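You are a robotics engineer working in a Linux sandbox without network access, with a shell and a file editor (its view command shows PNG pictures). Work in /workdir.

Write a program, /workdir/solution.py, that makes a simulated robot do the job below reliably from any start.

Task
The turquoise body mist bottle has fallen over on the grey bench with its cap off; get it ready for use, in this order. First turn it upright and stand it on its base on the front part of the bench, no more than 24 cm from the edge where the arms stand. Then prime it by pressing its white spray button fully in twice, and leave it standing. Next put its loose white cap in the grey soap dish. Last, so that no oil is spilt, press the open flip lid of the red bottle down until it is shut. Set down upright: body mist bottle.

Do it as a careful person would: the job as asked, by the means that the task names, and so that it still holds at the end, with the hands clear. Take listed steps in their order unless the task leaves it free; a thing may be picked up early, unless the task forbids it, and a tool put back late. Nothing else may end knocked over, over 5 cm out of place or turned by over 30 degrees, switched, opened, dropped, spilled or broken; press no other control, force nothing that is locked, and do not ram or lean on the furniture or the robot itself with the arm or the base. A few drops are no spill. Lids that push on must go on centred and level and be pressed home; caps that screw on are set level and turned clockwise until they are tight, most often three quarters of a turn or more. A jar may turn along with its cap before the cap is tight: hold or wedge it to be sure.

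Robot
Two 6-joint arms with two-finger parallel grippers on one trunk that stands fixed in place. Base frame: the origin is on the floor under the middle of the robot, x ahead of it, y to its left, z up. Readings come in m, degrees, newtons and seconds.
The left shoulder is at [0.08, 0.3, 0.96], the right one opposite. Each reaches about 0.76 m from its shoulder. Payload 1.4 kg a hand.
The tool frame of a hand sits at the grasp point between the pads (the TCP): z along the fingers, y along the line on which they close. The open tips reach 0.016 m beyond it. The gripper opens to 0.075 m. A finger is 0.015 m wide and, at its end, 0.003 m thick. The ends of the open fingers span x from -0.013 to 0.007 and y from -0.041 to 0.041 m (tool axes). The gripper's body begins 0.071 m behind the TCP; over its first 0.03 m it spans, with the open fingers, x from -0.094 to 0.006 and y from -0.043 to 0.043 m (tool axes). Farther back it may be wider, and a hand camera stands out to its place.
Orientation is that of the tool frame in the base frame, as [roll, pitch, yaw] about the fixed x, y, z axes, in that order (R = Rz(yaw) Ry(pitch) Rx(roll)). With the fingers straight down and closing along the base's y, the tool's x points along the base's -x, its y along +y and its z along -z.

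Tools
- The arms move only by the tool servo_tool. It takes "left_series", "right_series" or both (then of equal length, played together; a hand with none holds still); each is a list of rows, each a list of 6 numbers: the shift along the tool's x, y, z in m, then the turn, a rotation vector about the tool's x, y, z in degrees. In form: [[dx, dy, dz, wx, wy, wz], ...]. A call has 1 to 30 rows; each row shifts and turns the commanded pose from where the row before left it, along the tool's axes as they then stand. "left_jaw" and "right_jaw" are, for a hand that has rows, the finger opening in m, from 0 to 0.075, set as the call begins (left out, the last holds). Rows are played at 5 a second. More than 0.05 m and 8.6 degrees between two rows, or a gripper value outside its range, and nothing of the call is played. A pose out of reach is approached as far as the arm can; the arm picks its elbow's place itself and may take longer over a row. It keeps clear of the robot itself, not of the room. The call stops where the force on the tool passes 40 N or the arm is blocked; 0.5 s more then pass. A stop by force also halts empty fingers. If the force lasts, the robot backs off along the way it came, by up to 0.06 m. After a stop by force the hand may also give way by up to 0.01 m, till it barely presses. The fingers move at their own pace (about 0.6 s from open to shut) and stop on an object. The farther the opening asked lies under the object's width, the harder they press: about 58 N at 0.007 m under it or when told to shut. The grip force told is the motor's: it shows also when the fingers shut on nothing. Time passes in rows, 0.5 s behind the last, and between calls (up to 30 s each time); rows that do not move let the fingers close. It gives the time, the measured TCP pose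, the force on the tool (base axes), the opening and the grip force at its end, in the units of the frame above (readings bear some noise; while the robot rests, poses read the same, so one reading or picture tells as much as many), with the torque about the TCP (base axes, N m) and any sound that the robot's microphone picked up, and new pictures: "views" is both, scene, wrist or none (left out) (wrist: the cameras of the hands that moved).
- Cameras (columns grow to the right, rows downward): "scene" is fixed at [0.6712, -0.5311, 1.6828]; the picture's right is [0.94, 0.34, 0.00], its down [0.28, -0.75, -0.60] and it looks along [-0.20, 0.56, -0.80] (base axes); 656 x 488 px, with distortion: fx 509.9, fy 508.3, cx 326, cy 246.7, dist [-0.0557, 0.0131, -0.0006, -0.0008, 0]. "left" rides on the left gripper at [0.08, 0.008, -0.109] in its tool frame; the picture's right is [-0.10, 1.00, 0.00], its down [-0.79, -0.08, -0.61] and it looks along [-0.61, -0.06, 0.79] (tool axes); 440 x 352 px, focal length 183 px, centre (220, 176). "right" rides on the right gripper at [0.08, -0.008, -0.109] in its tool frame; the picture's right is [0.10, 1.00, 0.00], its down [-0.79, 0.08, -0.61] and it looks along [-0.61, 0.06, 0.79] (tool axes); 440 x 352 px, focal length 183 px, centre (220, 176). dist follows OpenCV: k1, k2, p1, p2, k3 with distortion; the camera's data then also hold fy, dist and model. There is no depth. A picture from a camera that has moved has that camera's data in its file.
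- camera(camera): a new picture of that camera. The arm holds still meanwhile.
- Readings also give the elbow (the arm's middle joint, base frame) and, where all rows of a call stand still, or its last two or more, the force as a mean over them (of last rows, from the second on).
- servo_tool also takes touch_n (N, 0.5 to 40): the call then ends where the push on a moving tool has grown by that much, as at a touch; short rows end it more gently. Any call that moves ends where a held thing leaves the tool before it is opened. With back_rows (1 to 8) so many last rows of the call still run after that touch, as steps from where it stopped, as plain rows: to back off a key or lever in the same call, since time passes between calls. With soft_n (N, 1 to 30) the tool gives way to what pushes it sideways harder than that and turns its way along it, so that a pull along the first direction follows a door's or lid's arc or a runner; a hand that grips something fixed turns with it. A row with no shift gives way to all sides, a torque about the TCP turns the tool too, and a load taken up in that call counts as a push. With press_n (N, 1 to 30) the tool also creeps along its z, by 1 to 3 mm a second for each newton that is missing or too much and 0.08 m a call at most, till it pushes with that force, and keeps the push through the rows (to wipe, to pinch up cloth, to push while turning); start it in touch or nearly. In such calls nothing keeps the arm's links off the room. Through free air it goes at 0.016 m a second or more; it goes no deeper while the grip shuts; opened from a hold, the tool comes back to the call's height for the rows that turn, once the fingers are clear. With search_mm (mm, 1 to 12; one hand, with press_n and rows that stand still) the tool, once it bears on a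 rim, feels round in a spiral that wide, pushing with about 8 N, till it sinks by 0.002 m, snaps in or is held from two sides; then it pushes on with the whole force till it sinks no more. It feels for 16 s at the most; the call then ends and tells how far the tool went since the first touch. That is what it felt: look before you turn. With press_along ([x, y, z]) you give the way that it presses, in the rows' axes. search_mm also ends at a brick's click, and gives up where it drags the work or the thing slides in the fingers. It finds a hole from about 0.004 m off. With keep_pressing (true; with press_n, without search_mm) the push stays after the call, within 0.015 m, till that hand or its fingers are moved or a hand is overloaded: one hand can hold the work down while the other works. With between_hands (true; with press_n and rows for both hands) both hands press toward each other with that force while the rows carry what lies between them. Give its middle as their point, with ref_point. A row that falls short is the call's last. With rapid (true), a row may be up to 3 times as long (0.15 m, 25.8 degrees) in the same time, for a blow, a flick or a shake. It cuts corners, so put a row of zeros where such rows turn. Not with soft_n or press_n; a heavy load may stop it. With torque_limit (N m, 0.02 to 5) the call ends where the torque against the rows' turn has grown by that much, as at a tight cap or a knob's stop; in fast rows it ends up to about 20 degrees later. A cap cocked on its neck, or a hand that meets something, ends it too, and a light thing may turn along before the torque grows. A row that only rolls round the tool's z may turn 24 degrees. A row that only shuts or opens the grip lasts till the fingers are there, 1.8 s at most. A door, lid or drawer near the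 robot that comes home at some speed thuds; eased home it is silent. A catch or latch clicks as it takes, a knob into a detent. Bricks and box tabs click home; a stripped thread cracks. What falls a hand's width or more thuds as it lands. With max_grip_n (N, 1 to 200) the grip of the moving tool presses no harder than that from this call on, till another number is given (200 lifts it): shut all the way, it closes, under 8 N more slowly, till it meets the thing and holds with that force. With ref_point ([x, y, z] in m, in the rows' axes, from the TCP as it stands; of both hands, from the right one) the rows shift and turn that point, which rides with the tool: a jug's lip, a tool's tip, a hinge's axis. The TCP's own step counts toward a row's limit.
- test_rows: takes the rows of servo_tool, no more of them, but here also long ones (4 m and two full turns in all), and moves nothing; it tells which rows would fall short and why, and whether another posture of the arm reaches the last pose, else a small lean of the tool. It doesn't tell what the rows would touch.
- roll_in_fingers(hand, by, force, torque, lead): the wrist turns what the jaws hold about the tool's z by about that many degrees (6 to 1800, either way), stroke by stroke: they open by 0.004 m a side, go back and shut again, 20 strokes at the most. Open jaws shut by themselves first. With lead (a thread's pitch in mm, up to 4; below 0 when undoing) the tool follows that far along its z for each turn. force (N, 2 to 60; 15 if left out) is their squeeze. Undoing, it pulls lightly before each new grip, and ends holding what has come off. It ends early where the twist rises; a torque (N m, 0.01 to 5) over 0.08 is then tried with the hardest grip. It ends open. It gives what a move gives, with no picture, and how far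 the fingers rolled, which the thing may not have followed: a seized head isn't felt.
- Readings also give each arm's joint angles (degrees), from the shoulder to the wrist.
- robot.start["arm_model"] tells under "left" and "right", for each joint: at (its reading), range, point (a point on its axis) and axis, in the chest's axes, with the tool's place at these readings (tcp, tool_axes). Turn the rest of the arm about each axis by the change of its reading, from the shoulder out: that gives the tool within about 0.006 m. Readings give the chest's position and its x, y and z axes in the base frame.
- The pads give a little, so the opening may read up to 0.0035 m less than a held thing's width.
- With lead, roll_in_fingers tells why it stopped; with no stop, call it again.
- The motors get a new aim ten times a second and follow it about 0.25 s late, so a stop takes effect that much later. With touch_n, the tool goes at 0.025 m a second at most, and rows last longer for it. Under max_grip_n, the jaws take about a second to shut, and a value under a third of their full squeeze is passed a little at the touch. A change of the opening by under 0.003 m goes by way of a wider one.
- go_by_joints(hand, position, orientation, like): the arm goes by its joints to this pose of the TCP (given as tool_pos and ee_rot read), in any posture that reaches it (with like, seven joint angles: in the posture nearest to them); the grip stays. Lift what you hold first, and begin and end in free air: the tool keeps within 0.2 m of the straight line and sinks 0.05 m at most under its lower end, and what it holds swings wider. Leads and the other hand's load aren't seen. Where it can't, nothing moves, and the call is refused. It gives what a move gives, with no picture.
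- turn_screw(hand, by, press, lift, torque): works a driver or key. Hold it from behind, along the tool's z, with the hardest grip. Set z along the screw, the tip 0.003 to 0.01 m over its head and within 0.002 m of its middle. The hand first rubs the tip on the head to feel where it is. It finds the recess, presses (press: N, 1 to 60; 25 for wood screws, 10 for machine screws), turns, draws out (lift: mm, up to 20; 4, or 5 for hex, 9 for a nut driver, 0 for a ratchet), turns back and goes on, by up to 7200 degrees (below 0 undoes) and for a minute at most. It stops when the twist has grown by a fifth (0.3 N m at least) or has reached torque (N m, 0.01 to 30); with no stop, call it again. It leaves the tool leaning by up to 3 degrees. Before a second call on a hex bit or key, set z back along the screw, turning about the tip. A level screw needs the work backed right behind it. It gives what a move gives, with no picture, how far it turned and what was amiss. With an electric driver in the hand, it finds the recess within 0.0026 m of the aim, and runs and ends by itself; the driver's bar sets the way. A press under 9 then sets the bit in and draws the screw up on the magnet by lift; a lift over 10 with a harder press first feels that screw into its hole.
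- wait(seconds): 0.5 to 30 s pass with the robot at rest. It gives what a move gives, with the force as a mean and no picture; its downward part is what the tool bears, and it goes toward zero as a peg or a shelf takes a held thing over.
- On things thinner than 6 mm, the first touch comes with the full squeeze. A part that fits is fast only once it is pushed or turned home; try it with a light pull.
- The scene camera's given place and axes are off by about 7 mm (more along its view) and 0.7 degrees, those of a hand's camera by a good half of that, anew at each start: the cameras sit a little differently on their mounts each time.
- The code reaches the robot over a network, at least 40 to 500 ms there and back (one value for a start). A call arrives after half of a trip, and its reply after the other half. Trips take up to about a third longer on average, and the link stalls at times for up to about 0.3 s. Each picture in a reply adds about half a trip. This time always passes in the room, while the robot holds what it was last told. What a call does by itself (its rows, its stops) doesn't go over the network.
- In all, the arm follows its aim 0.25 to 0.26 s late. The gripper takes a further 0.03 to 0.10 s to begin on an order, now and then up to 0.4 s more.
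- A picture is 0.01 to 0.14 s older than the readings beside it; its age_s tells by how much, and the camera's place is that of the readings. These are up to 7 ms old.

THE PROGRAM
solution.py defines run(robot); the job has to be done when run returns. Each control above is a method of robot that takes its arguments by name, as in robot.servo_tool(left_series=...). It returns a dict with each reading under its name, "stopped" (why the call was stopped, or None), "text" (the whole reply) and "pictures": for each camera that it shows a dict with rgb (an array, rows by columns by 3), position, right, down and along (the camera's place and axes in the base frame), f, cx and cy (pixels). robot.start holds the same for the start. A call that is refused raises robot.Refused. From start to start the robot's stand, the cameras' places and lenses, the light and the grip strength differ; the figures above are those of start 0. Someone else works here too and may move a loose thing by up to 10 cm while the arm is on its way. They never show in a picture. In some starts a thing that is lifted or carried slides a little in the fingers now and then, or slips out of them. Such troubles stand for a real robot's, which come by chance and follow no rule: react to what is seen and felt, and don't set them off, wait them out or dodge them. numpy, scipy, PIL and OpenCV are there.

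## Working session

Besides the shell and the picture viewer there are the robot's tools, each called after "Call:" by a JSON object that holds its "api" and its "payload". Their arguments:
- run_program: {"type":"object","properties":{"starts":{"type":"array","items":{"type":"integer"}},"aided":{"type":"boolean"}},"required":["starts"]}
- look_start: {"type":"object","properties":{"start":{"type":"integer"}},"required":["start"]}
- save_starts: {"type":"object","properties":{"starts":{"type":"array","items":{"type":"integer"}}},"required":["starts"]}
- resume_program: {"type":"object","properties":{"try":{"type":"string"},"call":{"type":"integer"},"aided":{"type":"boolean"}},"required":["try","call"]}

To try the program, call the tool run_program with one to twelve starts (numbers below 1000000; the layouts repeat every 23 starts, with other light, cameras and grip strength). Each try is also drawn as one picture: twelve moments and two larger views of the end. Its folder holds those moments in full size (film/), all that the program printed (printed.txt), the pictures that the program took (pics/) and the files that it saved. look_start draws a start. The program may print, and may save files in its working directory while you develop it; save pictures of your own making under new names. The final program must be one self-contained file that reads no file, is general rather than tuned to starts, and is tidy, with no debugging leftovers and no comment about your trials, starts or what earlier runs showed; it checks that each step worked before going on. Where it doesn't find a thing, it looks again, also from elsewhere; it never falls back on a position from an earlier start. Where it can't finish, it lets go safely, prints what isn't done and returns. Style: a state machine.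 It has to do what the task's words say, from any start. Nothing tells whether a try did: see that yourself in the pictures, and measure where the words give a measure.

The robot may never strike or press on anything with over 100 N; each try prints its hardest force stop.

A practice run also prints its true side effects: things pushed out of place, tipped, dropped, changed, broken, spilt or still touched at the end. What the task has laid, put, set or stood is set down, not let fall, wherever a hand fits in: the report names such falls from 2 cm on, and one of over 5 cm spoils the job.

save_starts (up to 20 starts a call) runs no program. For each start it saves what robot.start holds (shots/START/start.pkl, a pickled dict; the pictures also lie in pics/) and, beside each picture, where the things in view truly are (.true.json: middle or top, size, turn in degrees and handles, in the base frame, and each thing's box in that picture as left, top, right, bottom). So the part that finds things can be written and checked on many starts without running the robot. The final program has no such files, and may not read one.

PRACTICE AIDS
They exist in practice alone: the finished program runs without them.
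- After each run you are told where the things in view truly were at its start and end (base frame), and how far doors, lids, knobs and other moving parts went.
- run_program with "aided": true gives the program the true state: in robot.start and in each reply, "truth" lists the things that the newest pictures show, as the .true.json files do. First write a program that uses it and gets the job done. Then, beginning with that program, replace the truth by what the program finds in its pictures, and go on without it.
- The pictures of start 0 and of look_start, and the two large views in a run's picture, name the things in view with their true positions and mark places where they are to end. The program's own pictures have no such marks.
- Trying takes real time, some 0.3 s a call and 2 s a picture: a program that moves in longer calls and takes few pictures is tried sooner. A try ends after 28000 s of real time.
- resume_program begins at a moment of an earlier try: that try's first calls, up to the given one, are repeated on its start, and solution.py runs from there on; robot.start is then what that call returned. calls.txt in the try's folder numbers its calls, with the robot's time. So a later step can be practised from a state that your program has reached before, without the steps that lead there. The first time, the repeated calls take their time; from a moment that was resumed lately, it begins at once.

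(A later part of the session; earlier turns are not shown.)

Call:
{"api": "run_program", "payload": {"starts": [201,305,412,523,634,747,858,969,1080,2191,3302,4413]}}

```text
start 201: the program ran to its end; ended at 251 s after 110 calls; force stops 0; side effects: none; picture: runs/041_start201/film.png
truly, at the start (base frame, m): body mist bottle middle [0.549, 0.23, 0.872], turned -90.0 degrees; bench front top [0.598, 0.0, 0.85], turned -180.0 degrees; body mist spray button middle [0.456, 0.23, 0.872], slid to -0.0 (shut 0.0, open 0.005); spray cap middle [0.57, -0.11, 0.874], turned -180.0 degrees; soap dish middle [0.67, -0.2, 0.862], turned -180.0 degrees; hair oil flip lid middle [0.67, 0.003, 1.031], turned to 60.0 degrees (shut 0.0, open 150.0); soap sliver middle [0.67, -0.2, 0.863], turned -174.0 degrees; hair oil bottle middle [0.67, -0.01, 0.932], turned 0.0 degrees; top bench drawer middle [0.727, 0.502, 0.729], slid to -0.0 (shut 0.0, open 0.475)
truly, at the end (base frame, m): body mist bottle middle [0.54, 0.267, 0.931], turned 11.0 degrees; bench front top [0.598, 0.0, 0.85], turned -180.0 degrees; body mist spray button middle [0.54, 0.267, 1.024], slid to -0.0 (shut 0.0, open 0.005); spray cap middle [0.678, -0.197, 0.89], turned 179.0 degrees; soap dish middle [0.67, -0.2, 0.862], turned 180.0 degrees; hair oil flip lid middle [0.67, -0.01, 1.02], turned to -0.0 degrees (shut 0.0, open 150.0); soap sliver middle [0.673, -0.199, 0.863], turned -174.0 degrees
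truly, parts that move: body mist spray button slides from 0 (shut) to 5 (open) mm: -0 at the start, -0 to 5 on the way, -0 at the end; hair oil flip lid turns from 0 (shut) to 150 (open) degrees: 60 at the start, -0 to 60 on the way, -0 at the end; top bench drawer slides from 0 (shut) to 475 (open) mm: -0 at the start, -0 to -0 on the way, -0 at the end; second bench drawer slides from 0 (shut) to 475 (open) mm: 0 at the start, 0 to 0 on the way, 0 at the end; conditioner pump slides from 0 (shut) to 14 (open) mm: -0 at the start, -0 to -0 on the way, -0 at the end
The job is done.

start 305: the program ran to its end; ended at 245 s after 108 calls; force stops 0; side effects: none; picture: runs/041_start305/film.png
truly, at the start (base frame, m): body mist bottle middle [0.549, 0.18, 0.872], turned -90.0 degrees; bench front top [0.598, -0.05, 0.85], turned -180.0 degrees; body mist spray button middle [0.456, 0.18, 0.872], slid to -0.0 (shut 0.0, open 0.005); spray cap middle [0.57, -0.16, 0.874], turned -180.0 degrees; soap dish middle [0.67, -0.25, 0.862], turned -180.0 degrees; hair oil flip lid middle [0.67, -0.047, 1.031], turned to 60.0 degrees (shut 0.0, open 150.0); soap sliver middle [0.67, -0.25, 0.863], turned -174.0 degrees; hair oil bottle middle [0.67, -0.06, 0.932], turned 0.0 degrees; top bench drawer middle [0.727, 0.452, 0.729], slid to -0.0 (shut 0.0, open 0.475); rolled towel middle [0.619, -0.385, 0.513], turned -87.0 degrees
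truly, at the end (base frame, m): body mist bottle middle [0.54, 0.267, 0.931], turned 12.0 degrees; bench front top [0.598, -0.05, 0.85], turned -180.0 degrees; body mist spray button middle [0.54, 0.267, 1.024], slid to -0.0 (shut 0.0, open 0.005); spray cap middle [0.687, -0.247, 0.889], turned 170.0 degrees; soap dish middle [0.67, -0.25, 0.862], turned -180.0 degrees; hair oil flip lid middle [0.67, -0.06, 1.02], turned to -0.0 degrees (shut 0.0, open 150.0); soap sliver middle [0.671, -0.25, 0.863], turned -174.0 degrees; hair oil bottle middle [0.67, -0.06, 0.932], turned 0.0 degrees
truly, parts that move: body mist spray button slides from 0 (shut) to 5 (open) mm: -0 at the start, -0 to 5 on the way, -0 at the end; hair oil flip lid turns from 0 (shut) to 150 (open) degrees: 60 at the start, -0 to 60 on the way, -0 at the end; top bench drawer slides from 0 (shut) to 475 (open) mm: -0 at the start, -0 to -0 on the way, -0 at the end; second bench drawer slides from 0 (shut) to 475 (open) mm: 0 at the start, 0 to 0 on the way, 0 at the end; conditioner pump slides from 0 (shut) to 14 (open) mm: -0 at the start, -0 to -0 on the way, -0 at the end; left bench cupboard door turns from 0 (shut) to 108 (open) degrees: 0 at the start, 0 to 0 on the way, 0 at the end
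The job is done.

start 412: the program ran to its end; ended at 226 s after 103 calls; force stops 0; side effects: none; picture: runs/041_start412/film.png
truly, at the start (base frame, m): body mist bottle middle [0.549, 0.23, 0.872], turned -90.0 degrees; bench front top [0.598, 0.0, 0.85], turned -180.0 degrees; body mist spray button middle [0.456, 0.23, 0.872], slid to -0.0 (shut 0.0, open 0.005); spray cap middle [0.57, -0.11, 0.874], turned -180.0 degrees; soap dish middle [0.67, -0.2, 0.862], turned -180.0 degrees; hair oil flip lid middle [0.67, 0.003, 1.031], turned to 60.0 degrees (shut 0.0, open 150.0); soap sliver middle [0.67, -0.2, 0.863], turned -174.0 degrees; hair oil bottle middle [0.67, -0.01, 0.932], turned 0.0 degrees; top bench drawer middle [0.727, 0.502, 0.729], slid to -0.0 (shut 0.0, open 0.475)
truly, at the end (base frame, m): body mist bottle middle [0.542, 0.272, 0.931], turned 12.0 degrees; bench front top [0.598, 0.0, 0.85], turned -180.0 degrees; body mist spray button middle [0.542, 0.272, 1.024], slid to -0.0 (shut 0.0, open 0.005); spray cap middle [0.673, -0.197, 0.89], turned 169.0 degrees; soap dish middle [0.67, -0.2, 0.862], turned -180.0 degrees; hair oil flip lid middle [0.67, -0.01, 1.02], turned to -0.0 degrees (shut 0.0, open 150.0); soap sliver middle [0.674, -0.199, 0.863], turned -174.0 degrees
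truly, parts that move: body mist spray button slides from 0 (shut) to 5 (open) mm: -0 at the start, -0 to 5 on the way, -0 at the end; hair oil flip lid turns from 0 (shut) to 150 (open) degrees: 60 at the start, -0 to 60 on the way, -0 at the end; top bench drawer slides from 0 (shut) to 475 (open) mm: -0 at the start, -0 to -0 on the way, -0 at the end; second bench drawer slides from 0 (shut) to 475 (open) mm: 0 at the start, 0 to 0 on the way, 0 at the end; conditioner pump slides from 0 (shut) to 14 (open) mm: -0 at the start, -0 to -0 on the way, -0 at the end; left bench cupboard door turns from 0 (shut) to 108 (open) degrees: 0 at the start, 0 to 0 on the way, 0 at the end
The job is done.

start 523: the program ran to its end; ended at 224 s after 104 calls; force stops 0; side effects: none; picture: runs/041_start523/film.png
truly, at the start (base frame, m): body mist bottle middle [0.549, 0.23, 0.872], turned -90.0 degrees; bench front top [0.598, 0.0, 0.85], turned -180.0 degrees; body mist spray button middle [0.456, 0.23, 0.872], slid to -0.0 (shut 0.0, open 0.005); spray cap middle [0.57, -0.11, 0.874], turned -180.0 degrees; soap dish middle [0.67, -0.2, 0.862], turned -180.0 degrees; hair oil flip lid middle [0.67, 0.003, 1.031], turned to 60.0 degrees (shut 0.0, open 150.0); soap sliver middle [0.67, -0.2, 0.863], turned -174.0 degrees; hair oil bottle middle [0.67, -0.01, 0.932], turned 0.0 degrees; top bench drawer middle [0.727, 0.502, 0.729], slid to -0.0 (shut 0.0, open 0.475)
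truly, at the end (base frame, m): body mist bottle middle [0.541, 0.326, 0.931], turned 151.0 degrees; bench front top [0.598, 0.0, 0.85], turned -180.0 degrees; body mist spray button middle [0.541, 0.326, 1.024], slid to -0.0 (shut 0.0, open 0.005); spray cap middle [0.67, -0.198, 0.89], turned 168.0 degrees; soap dish middle [0.67, -0.2, 0.862], turned -180.0 degrees; hair oil flip lid middle [0.67, -0.01, 1.02], turned to -0.0 degrees (shut 0.0, open 150.0); soap sliver middle [0.676, -0.199, 0.863], turned -174.0 degrees
truly, parts that move: body mist spray button slides from 0 (shut) to 5 (open) mm: -0 at the start, -0 to 5 on the way, -0 at the end; hair oil flip lid turns from 0 (shut) to 150 (open) degrees: 60 at the start, -0 to 60 on the way, -0 at the end; top bench drawer slides from 0 (shut) to 475 (open) mm: -0 at the start, -0 to -0 on the way, -0 at the end; second bench drawer slides from 0 (shut) to 475 (open) mm: 0 at the start, 0 to 0 on the way, 0 at the end; conditioner pump slides from 0 (shut) to 14 (open) mm: -0 at the start, -0 to -0 on the way, -0 at the end; left bench cupboard door turns from 0 (shut) to 108 (open) degrees: 0 at the start, 0 to 0 on the way, 0 at the end
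The job is done.

start 634: the program ran to its end; ended at 245 s after 107 calls; force stops 0; side effects: none; picture: runs/041_start634/film.png
truly, at the start (base frame, m): body mist bottle middle [0.599, 0.23, 0.872], turned -90.0 degrees; bench front top [0.648, 0.0, 0.85], turned -180.0 degrees; body mist spray button middle [0.506, 0.23, 0.872], slid to -0.0 (shut 0.0, open 0.005); spray cap middle [0.62, -0.11, 0.874], turned -180.0 degrees; soap dish middle [0.72, -0.2, 0.862], turned -180.0 degrees; hair oil flip lid middle [0.72, 0.003, 1.031], turned to 60.0 degrees (shut 0.0, open 150.0); soap sliver middle [0.72, -0.2, 0.863], turned -174.0 degrees; hair oil bottle middle [0.72, -0.01, 0.932], turned 0.0 degrees
truly, at the end (base frame, m): body mist bottle middle [0.594, 0.238, 0.931], turned 11.0 degrees; bench front top [0.648, 0.0, 0.85], turned -180.0 degrees; body mist spray button middle [0.594, 0.238, 1.024], slid to -0.0 (shut 0.0, open 0.005); spray cap middle [0.723, -0.197, 0.89], turned 179.0 degrees; soap dish middle [0.72, -0.2, 0.862], turned 180.0 degrees; hair oil flip lid middle [0.72, -0.01, 1.02], turned to -0.0 degrees (shut 0.0, open 150.0); soap sliver middle [0.722, -0.2, 0.863], turned -174.0 degrees
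truly, parts that move: body mist spray button slides from 0 (shut) to 5 (open) mm: -0 at the start, -0 to 5 on the way, -0 at the end; hair oil flip lid turns from 0 (shut) to 150 (open) degrees: 60 at the start, -0 to 60 on the way, -0 at the end; top bench drawer slides from 0 (shut) to 475 (open) mm: -0 at the start, -0 to -0 on the way, -0 at the end; second bench drawer slides from 0 (shut) to 475 (open) mm: 0 at the start, 0 to 0 on the way, 0 at the end; conditioner pump slides from 0 (shut) to 14 (open) mm: -0 at the start, -0 to -0 on the way, -0 at the end
The job is done.

start 747: the program ran to its end; ended at 256 s after 106 calls; force stops 0; side effects: none; picture: runs/041_start747/film.png
truly, at the start (base frame, m): body mist bottle middle [0.549, 0.23, 0.872], turned -90.0 degrees; bench front top [0.598, 0.0, 0.85], turned -180.0 degrees; body mist spray button middle [0.456, 0.23, 0.872], slid to -0.0 (shut 0.0, open 0.005); spray cap middle [0.57, -0.11, 0.874], turned -180.0 degrees; soap dish middle [0.67, -0.2, 0.862], turned -180.0 degrees; hair oil flip lid middle [0.67, 0.003, 1.031], turned to 60.0 degrees (shut 0.0, open 150.0); soap sliver middle [0.67, -0.2, 0.863], turned -174.0 degrees; hair oil bottle middle [0.67, -0.01, 0.932], turned 0.0 degrees; top bench drawer middle [0.727, 0.502, 0.729], slid to -0.0 (shut 0.0, open 0.475)
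truly, at the end (base frame, m): body mist bottle middle [0.54, 0.333, 0.931], turned 18.0 degrees; bench front top [0.598, 0.0, 0.85], turned -180.0 degrees; body mist spray button middle [0.54, 0.333, 1.024], slid to -0.0 (shut 0.0, open 0.005); spray cap middle [0.681, -0.2, 0.889], turned 166.0 degrees; soap dish middle [0.67, -0.2, 0.862], turned 180.0 degrees; hair oil flip lid middle [0.67, -0.01, 1.02], turned to -0.0 degrees (shut 0.0, open 150.0); soap sliver middle [0.673, -0.2, 0.863], turned -174.0 degrees
truly, parts that move: body mist spray button slides from 0 (shut) to 5 (open) mm: -0 at the start, -0 to 5 on the way, -0 at the end; hair oil flip lid turns from 0 (shut) to 150 (open) degrees: 60 at the start, -0 to 60 on the way, -0 at the end; top bench drawer slides from 0 (shut) to 475 (open) mm: -0 at the start, -0 to -0 on the way, -0 at the end; second bench drawer slides from 0 (shut) to 475 (open) mm: 0 at the start, 0 to 0 on the way, 0 at the end; conditioner pump slides from 0 (shut) to 14 (open) mm: -0 at the start, -0 to -0 on the way, -0 at the end; left bench cupboard door turns from 0 (shut) to 108 (open) degrees: 0 at the start, 0 to 0 on the way, 0 at the end
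The job is done.

start 858: the program ran to its end; ended at 251 s after 106 calls; force stops 0; side effects: none; picture: runs/041_start858/film.png
truly, at the start (base frame, m): body mist bottle middle [0.599, 0.23, 0.872], turned -90.0 degrees; bench front top [0.648, 0.0, 0.85], turned -180.0 degrees; body mist spray button middle [0.506, 0.23, 0.872], slid to -0.0 (shut 0.0, open 0.005); spray cap middle [0.62, -0.11, 0.874], turned -180.0 degrees; soap dish middle [0.72, -0.2, 0.862], turned -180.0 degrees; hair oil flip lid middle [0.72, 0.003, 1.031], turned to 60.0 degrees (shut 0.0, open 150.0); soap sliver middle [0.72, -0.2, 0.863], turned -174.0 degrees; hair oil bottle middle [0.72, -0.01, 0.932], turned 0.0 degrees
truly, at the end (base frame, m): body mist bottle middle [0.593, 0.272, 0.931], turned 10.0 degrees; bench front top [0.648, 0.0, 0.85], turned -180.0 degrees; body mist spray button middle [0.593, 0.272, 1.024], slid to -0.0 (shut 0.0, open 0.005); spray cap middle [0.723, -0.196, 0.89], turned 178.0 degrees; soap dish middle [0.72, -0.2, 0.862], turned -180.0 degrees; hair oil flip lid middle [0.72, -0.01, 1.02], turned to -0.0 degrees (shut 0.0, open 150.0); soap sliver middle [0.723, -0.2, 0.863], turned -174.0 degrees
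truly, parts that move: body mist spray button slides from 0 (shut) to 5 (open) mm: -0 at the start, -0 to 5 on the way, -0 at the end; hair oil flip lid turns from 0 (shut) to 150 (open) degrees: 60 at the start, -0 to 60 on the way, -0 at the end; top bench drawer slides from 0 (shut) to 475 (open) mm: -0 at the start, -0 to -0 on the way, -0 at the end; second bench drawer slides from 0 (shut) to 475 (open) mm: 0 at the start, 0 to 0 on the way, 0 at the end; conditioner pump slides from 0 (shut) to 14 (open) mm: -0 at the start, -0 to -0 on the way, -0 at the end; left bench cupboard door turns from 0 (shut) to 108 (open) degrees: 0 at the start, 0 to 0 on the way, 0 at the end
The job is done.

start 969: the program ran to its end; ended at 248 s after 108 calls; force stops 0; side effects: none; picture: runs/041_start969/film.png
truly, at the start (base frame, m): body mist bottle middle [0.549, 0.18, 0.872], turned -90.0 degrees; bench front top [0.598, -0.05, 0.85], turned -180.0 degrees; body mist spray button middle [0.456, 0.18, 0.872], slid to -0.0 (shut 0.0, open 0.005); spray cap middle [0.57, -0.16, 0.874], turned -180.0 degrees; soap dish middle [0.67, -0.25, 0.862], turned -180.0 degrees; hair oil flip lid middle [0.67, -0.047, 1.031], turned to 60.0 degrees (shut 0.0, open 150.0); soap sliver middle [0.67, -0.25, 0.863], turned -174.0 degrees; hair oil bottle middle [0.67, -0.06, 0.932], turned 0.0 degrees; top bench drawer middle [0.727, 0.452, 0.729], slid to -0.0 (shut 0.0, open 0.475)
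truly, at the end (base frame, m): body mist bottle middle [0.545, 0.268, 0.931], turned 12.0 degrees; bench front top [0.598, -0.05, 0.85], turned -180.0 degrees; body mist spray button middle [0.545, 0.268, 1.024], slid to -0.0 (shut 0.0, open 0.005); spray cap middle [0.672, -0.247, 0.89], turned 170.0 degrees; soap dish middle [0.67, -0.25, 0.862], turned 180.0 degrees; hair oil flip lid middle [0.67, -0.06, 1.02], turned to -0.0 degrees (shut 0.0, open 150.0); soap sliver middle [0.674, -0.25, 0.863], turned -174.0 degrees; hair oil bottle middle [0.67, -0.06, 0.932], turned 0.0 degrees
truly, parts that move: body mist spray button slides from 0 (shut) to 5 (open) mm: -0 at the start, -0 to 5 on the way, -0 at the end; hair oil flip lid turns from 0 (shut) to 150 (open) degrees: 60 at the start, -0 to 60 on the way, -0 at the end; top bench drawer slides from 0 (shut) to 475 (open) mm: -0 at the start, -0 to -0 on the way, -0 at the end; second bench drawer slides from 0 (shut) to 475 (open) mm: 0 at the start, 0 to 0 on the way, 0 at the end; conditioner pump slides from 0 (shut) to 14 (open) mm: -0 at the start, -0 to -0 on the way, -0 at the end; left bench cupboard door turns from 0 (shut) to 108 (open) degrees: 0 at the start, 0 to 0 on the way, 0 at the end
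The job is done.

start 1080: the program ran to its end; ended at 237 s after 107 calls; force stops 0; side effects: none; picture: runs/041_start1080/film.png
truly, at the start (base frame, m): body mist bottle middle [0.549, 0.23, 0.872], turned -90.0 degrees; bench front top [0.598, 0.0, 0.85], turned -180.0 degrees; body mist spray button middle [0.456, 0.23, 0.872], slid to -0.0 (shut 0.0, open 0.005); spray cap middle [0.57, -0.11, 0.874], turned -180.0 degrees; soap dish middle [0.67, -0.2, 0.862], turned -180.0 degrees; hair oil flip lid middle [0.67, 0.003, 1.031], turned to 60.0 degrees (shut 0.0, open 150.0); soap sliver middle [0.67, -0.2, 0.863], turned -174.0 degrees; hair oil bottle middle [0.67, -0.01, 0.932], turned 0.0 degrees; top bench drawer middle [0.727, 0.502, 0.729], slid to -0.0 (shut 0.0, open 0.475)
truly, at the end (base frame, m): body mist bottle middle [0.539, 0.325, 0.931], turned 150.0 degrees; bench front top [0.598, 0.0, 0.85], turned -180.0 degrees; body mist spray button middle [0.539, 0.325, 1.024], slid to -0.0 (shut 0.0, open 0.005); spray cap middle [0.677, -0.199, 0.89], turned 178.0 degrees; soap dish middle [0.67, -0.2, 0.862], turned 180.0 degrees; hair oil flip lid middle [0.67, -0.01, 1.02], turned to -0.0 degrees (shut 0.0, open 150.0); soap sliver middle [0.676, -0.199, 0.863], turned -174.0 degrees
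truly, parts that move: body mist spray button slides from 0 (shut) to 5 (open) mm: -0 at the start, -0 to 5 on the way, -0 at the end; hair oil flip lid turns from 0 (shut) to 150 (open) degrees: 60 at the start, -0 to 60 on the way, -0 at the end; top bench drawer slides from 0 (shut) to 475 (open) mm: -0 at the start, -0 to -0 on the way, -0 at the end; second bench drawer slides from 0 (shut) to 475 (open) mm: 0 at the start, 0 to 0 on the way, 0 at the end; conditioner pump slides from 0 (shut) to 14 (open) mm: -0 at the start, -0 to -0 on the way, -0 at the end; left bench cupboard door turns from 0 (shut) to 108 (open) degrees: 0 at the start, 0 to 0 on the way, 0 at the end
The job is done.

start 2191: the program ran to its end; ended at 262 s after 116 calls; force stops 0; side effects: none; picture: runs/041_start2191/film.png
truly, at the start (base frame, m): body mist bottle middle [0.549, 0.18, 0.872], turned -90.0 degrees; bench front top [0.598, -0.05, 0.85], turned -180.0 degrees; body mist spray button middle [0.456, 0.18, 0.872], slid to -0.0 (shut 0.0, open 0.005); spray cap middle [0.57, -0.16, 0.874], turned -180.0 degrees; soap dish middle [0.67, -0.25, 0.862], turned -180.0 degrees; hair oil flip lid middle [0.67, -0.047, 1.031], turned to 60.0 degrees (shut 0.0, open 150.0); soap sliver middle [0.67, -0.25, 0.863], turned -174.0 degrees; hair oil bottle middle [0.67, -0.06, 0.932], turned 0.0 degrees; top bench drawer middle [0.727, 0.452, 0.729], slid to -0.0 (shut 0.0, open 0.475); rolled towel middle [0.619, -0.385, 0.513], turned -87.0 degrees
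truly, at the end (base frame, m): body mist bottle middle [0.55, 0.328, 0.931], turned -132.0 degrees; bench front top [0.598, -0.05, 0.85], turned -180.0 degrees; body mist spray button middle [0.55, 0.328, 1.024], slid to -0.0 (shut 0.0, open 0.005); spray cap middle [0.672, -0.255, 0.89], turned 170.0 degrees; soap dish middle [0.67, -0.25, 0.862], turned 180.0 degrees; hair oil flip lid middle [0.67, -0.06, 1.02], turned to -0.0 degrees (shut 0.0, open 150.0); soap sliver middle [0.672, -0.25, 0.863], turned -174.0 degrees; hair oil bottle middle [0.67, -0.06, 0.932], turned 0.0 degrees
truly, parts that move: body mist spray button slides from 0 (shut) to 5 (open) mm: -0 at the start, -0 to 5 on the way, -0 at the end; hair oil flip lid turns from 0 (shut) to 150 (open) degrees: 60 at the start, -0 to 60 on the way, -0 at the end; top bench drawer slides from 0 (shut) to 475 (open) mm: -0 at the start, -0 to -0 on the way, -0 at the end; second bench drawer slides from 0 (shut) to 475 (open) mm: 0 at the start, 0 to 0 on the way, 0 at the end; conditioner pump slides from 0 (shut) to 14 (open) mm: -0 at the start, -0 to -0 on the way, -0 at the end; left bench cupboard door turns from 0 (shut) to 108 (open) degrees: 0 at the start, 0 to 0 on the way, 0 at the end
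pick_mist: the body mist bottle is not where it was seen
The job is done.

start 3302: the program ran to its end; ended at 347 s after 141 calls; force stops 0; side effects: none; picture: runs/041_start3302/film.png
truly, at the start (base frame, m): body mist bottle middle [0.599, 0.23, 0.872], turned -90.0 degrees; bench front top [0.648, 0.0, 0.85], turned -180.0 degrees; body mist spray button middle [0.506, 0.23, 0.872], slid to -0.0 (shut 0.0, open 0.005); spray cap middle [0.62, -0.11, 0.874], turned -180.0 degrees; soap dish middle [0.72, -0.2, 0.862], turned -180.0 degrees; hair oil flip lid middle [0.72, 0.003, 1.031], turned to 60.0 degrees (shut 0.0, open 150.0); soap sliver middle [0.72, -0.2, 0.863], turned -174.0 degrees; hair oil bottle middle [0.72, -0.01, 0.932], turned 0.0 degrees
truly, at the end (base frame, m): body mist bottle middle [0.603, 0.354, 0.931], turned 152.0 degrees; bench front top [0.648, 0.0, 0.85], turned -180.0 degrees; body mist spray button middle [0.603, 0.354, 1.024], slid to -0.0 (shut 0.0, open 0.005); spray cap middle [0.718, -0.196, 0.89], turned 169.0 degrees; soap dish middle [0.72, -0.2, 0.862], turned -180.0 degrees; hair oil flip lid middle [0.72, -0.01, 1.02], turned to -0.0 degrees (shut 0.0, open 150.0); soap sliver middle [0.722, -0.2, 0.863], turned -174.0 degrees
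truly, parts that move: body mist spray button slides from 0 (shut) to 5 (open) mm: -0 at the start, -0 to 5 on the way, -0 at the end; hair oil flip lid turns from 0 (shut) to 150 (open) degrees: 60 at the start, -0 to 60 on the way, -0 at the end; top bench drawer slides from 0 (shut) to 475 (open) mm: -0 at the start, -0 to -0 on the way, -0 at the end; second bench drawer slides from 0 (shut) to 475 (open) mm: 0 at the start, 0 to 0 on the way, 0 at the end; conditioner pump slides from 0 (shut) to 14 (open) mm: -0 at the start, -0 to -0 on the way, -0 at the end; left bench cupboard door turns from 0 (shut) to 108 (open) degrees: 0 at the start, 0 to 0 on the way, 0 at the end
The job is done.

start 4413: the program ran to its end; ended at 238 s after 111 calls; force stops 0; side effects: none; picture: runs/041_start4413/film.png
truly, at the start (base frame, m): body mist bottle middle [0.549, 0.23, 0.872], turned -90.0 degrees; bench front top [0.598, 0.0, 0.85], turned -180.0 degrees; body mist spray button middle [0.456, 0.23, 0.872], slid to -0.0 (shut 0.0, open 0.005); spray cap middle [0.57, -0.11, 0.874], turned -180.0 degrees; soap dish middle [0.67, -0.2, 0.862], turned -180.0 degrees; hair oil flip lid middle [0.67, 0.003, 1.031], turned to 60.0 degrees (shut 0.0, open 150.0); soap sliver middle [0.67, -0.2, 0.863], turned -174.0 degrees; hair oil bottle middle [0.67, -0.01, 0.932], turned 0.0 degrees; top bench drawer middle [0.727, 0.502, 0.729], slid to -0.0 (shut 0.0, open 0.475)
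truly, at the end (base frame, m): body mist bottle middle [0.541, 0.326, 0.931], turned -130.0 degrees; bench front top [0.598, 0.0, 0.85], turned -180.0 degrees; body mist spray button middle [0.541, 0.326, 1.024], slid to -0.0 (shut 0.0, open 0.005); spray cap middle [0.679, -0.195, 0.89], turned 166.0 degrees; soap dish middle [0.67, -0.2, 0.862], turned -180.0 degrees; hair oil flip lid middle [0.67, -0.01, 1.02], turned to -0.0 degrees (shut 0.0, open 150.0); soap sliver middle [0.675, -0.2, 0.863], turned -174.0 degrees
truly, parts that move: body mist spray button slides from 0 (shut) to 5 (open) mm: -0 at the start, -0 to 5 on the way, -0 at the end; hair oil flip lid turns from 0 (shut) to 150 (open) degrees: 60 at the start, -0 to 60 on the way, -0 at the end; top bench drawer slides from 0 (shut) to 475 (open) mm: -0 at the start, -0 to -0 on the way, -0 at the end; second bench drawer slides from 0 (shut) to 475 (open) mm: 0 at the start, 0 to 0 on the way, 0 at the end; conditioner pump slides from 0 (shut) to 14 (open) mm: -0 at the start, -0 to -0 on the way, -0 at the end; left bench cupboard door turns from 0 (shut) to 108 (open) degrees: 0 at the start, 0 to 0 on the way, 0 at the end
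The job is done.
```

View /workdir/runs/041_start3302/film.png

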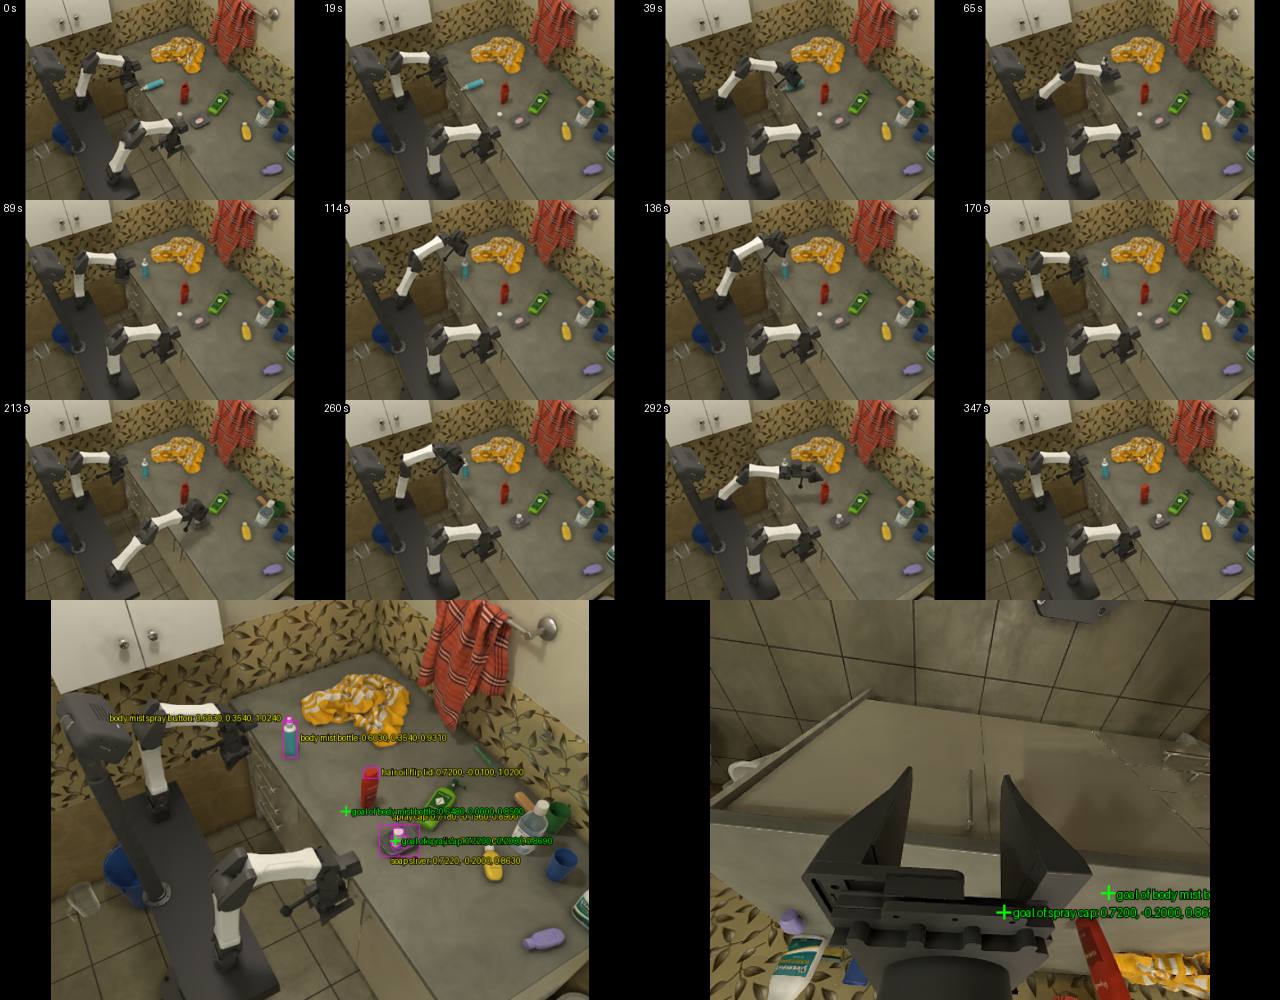

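View /workdir/runs/041_start2191/film.png

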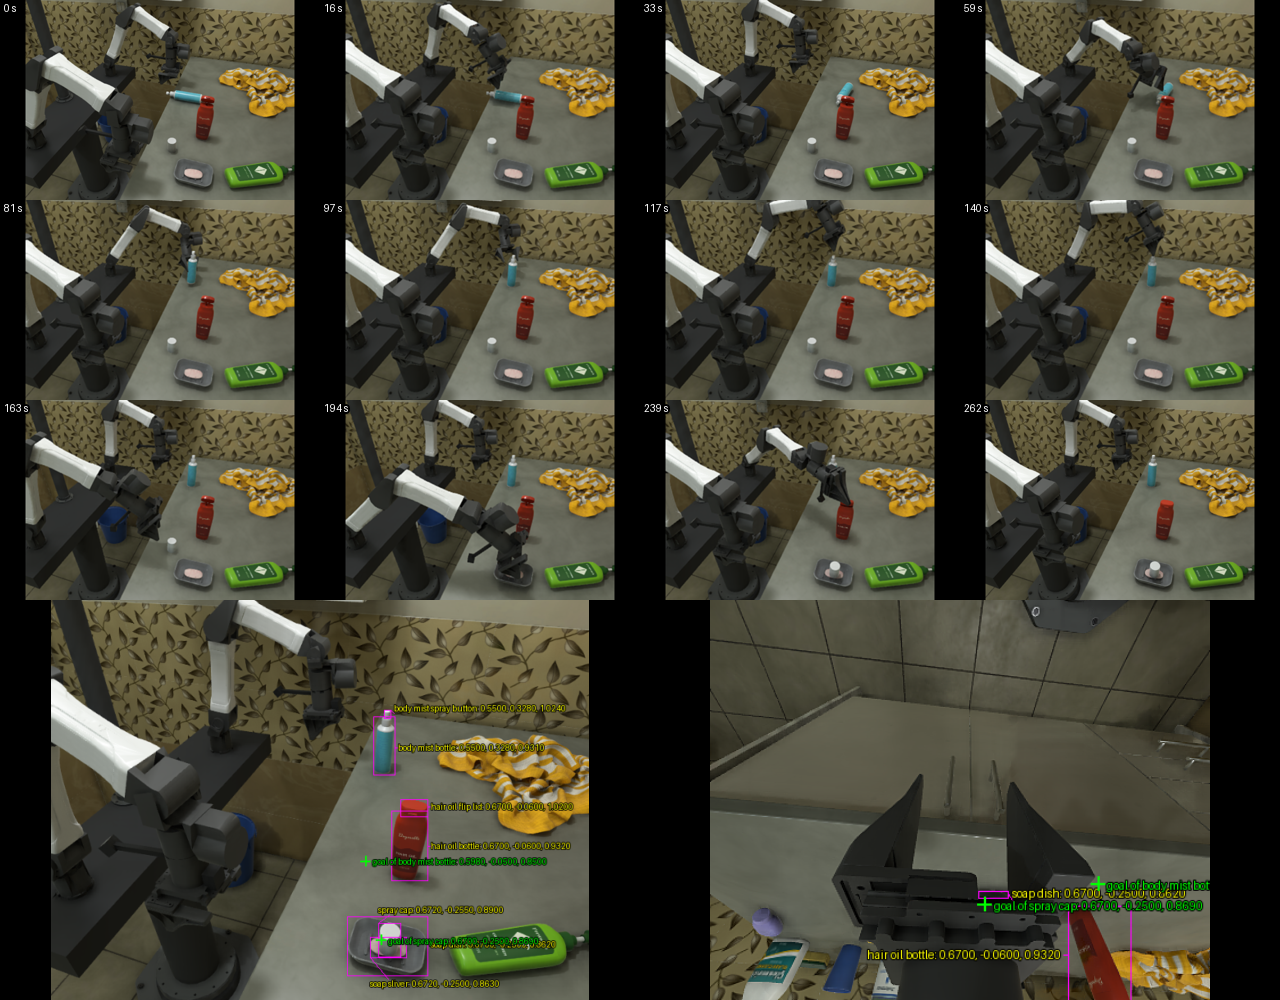

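```bash
cd /workdir; ls runs/041_start201; head -c 900 runs/041_start201/calls.txt; echo; for d in runs/041_*; do echo $d $(grep -c -i click $d/calls.txt) $(grep -c -i thud $d/calls.txt); done
```

```text
calls.txt
film
film.png
pics
printed.txt
solution.py
1 0.9 s go_by_joints
2 3.9 s servo_tool
3 4.7 s go_by_joints
4 7.6 s servo_tool
5 7.8 s camera
6 14.7 s servo_tool
7 14.9 s camera
8 19.1 s servo_tool
9 21.8 s servo_tool
10 21.9 s camera
11 25.3 s servo_tool
12 27.7 s servo_tool
13 30.0 s servo_tool
14 33.1 s servo_tool
15 40.2 s servo_tool
16 43.1 s servo_tool
17 43.4 s camera
18 45.8 s servo_tool
19 48.9 s servo_tool
20 50.6 s servo_tool
21 52.3 s servo_tool
22 54.0 s servo_tool
23 55.7 s servo_tool
24 57.4 s servo_tool
25 59.0 s servo_tool
26 59.2 s camera
27 61.7 s servo_tool
28 65.2 s servo_tool
29 71.9 s servo_tool
30 75.8 s servo_tool
31 76.0 s camera
32 82.2 s servo_tool
33 82.3 s camera
34 85.8 s servo_tool
35 86.0 s camera
36 88.6 s servo_tool
37 88.8 s camera
38 91.2 s servo_tool
39 94.3 s servo_tool
40 96.6 s servo_tool
41 98.1 s servo_tool
42 99.6 s servo_tool
43 102.4 s servo_tool
44 103.9 s servo_tool
45 106.0 s servo_too
runs/041_start1080 0 0
runs/041_start201 0 0
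runs/041_start2191 0 0
runs/041_start305 0 0
runs/041_start3302 0 0
runs/041_start412 0 0
runs/041_start4413 0 0
runs/041_start523 0 0
runs/041_start634 0 0
runs/041_start747 0 0
runs/041_start858 0 0
runs/041_start969 0 0
```

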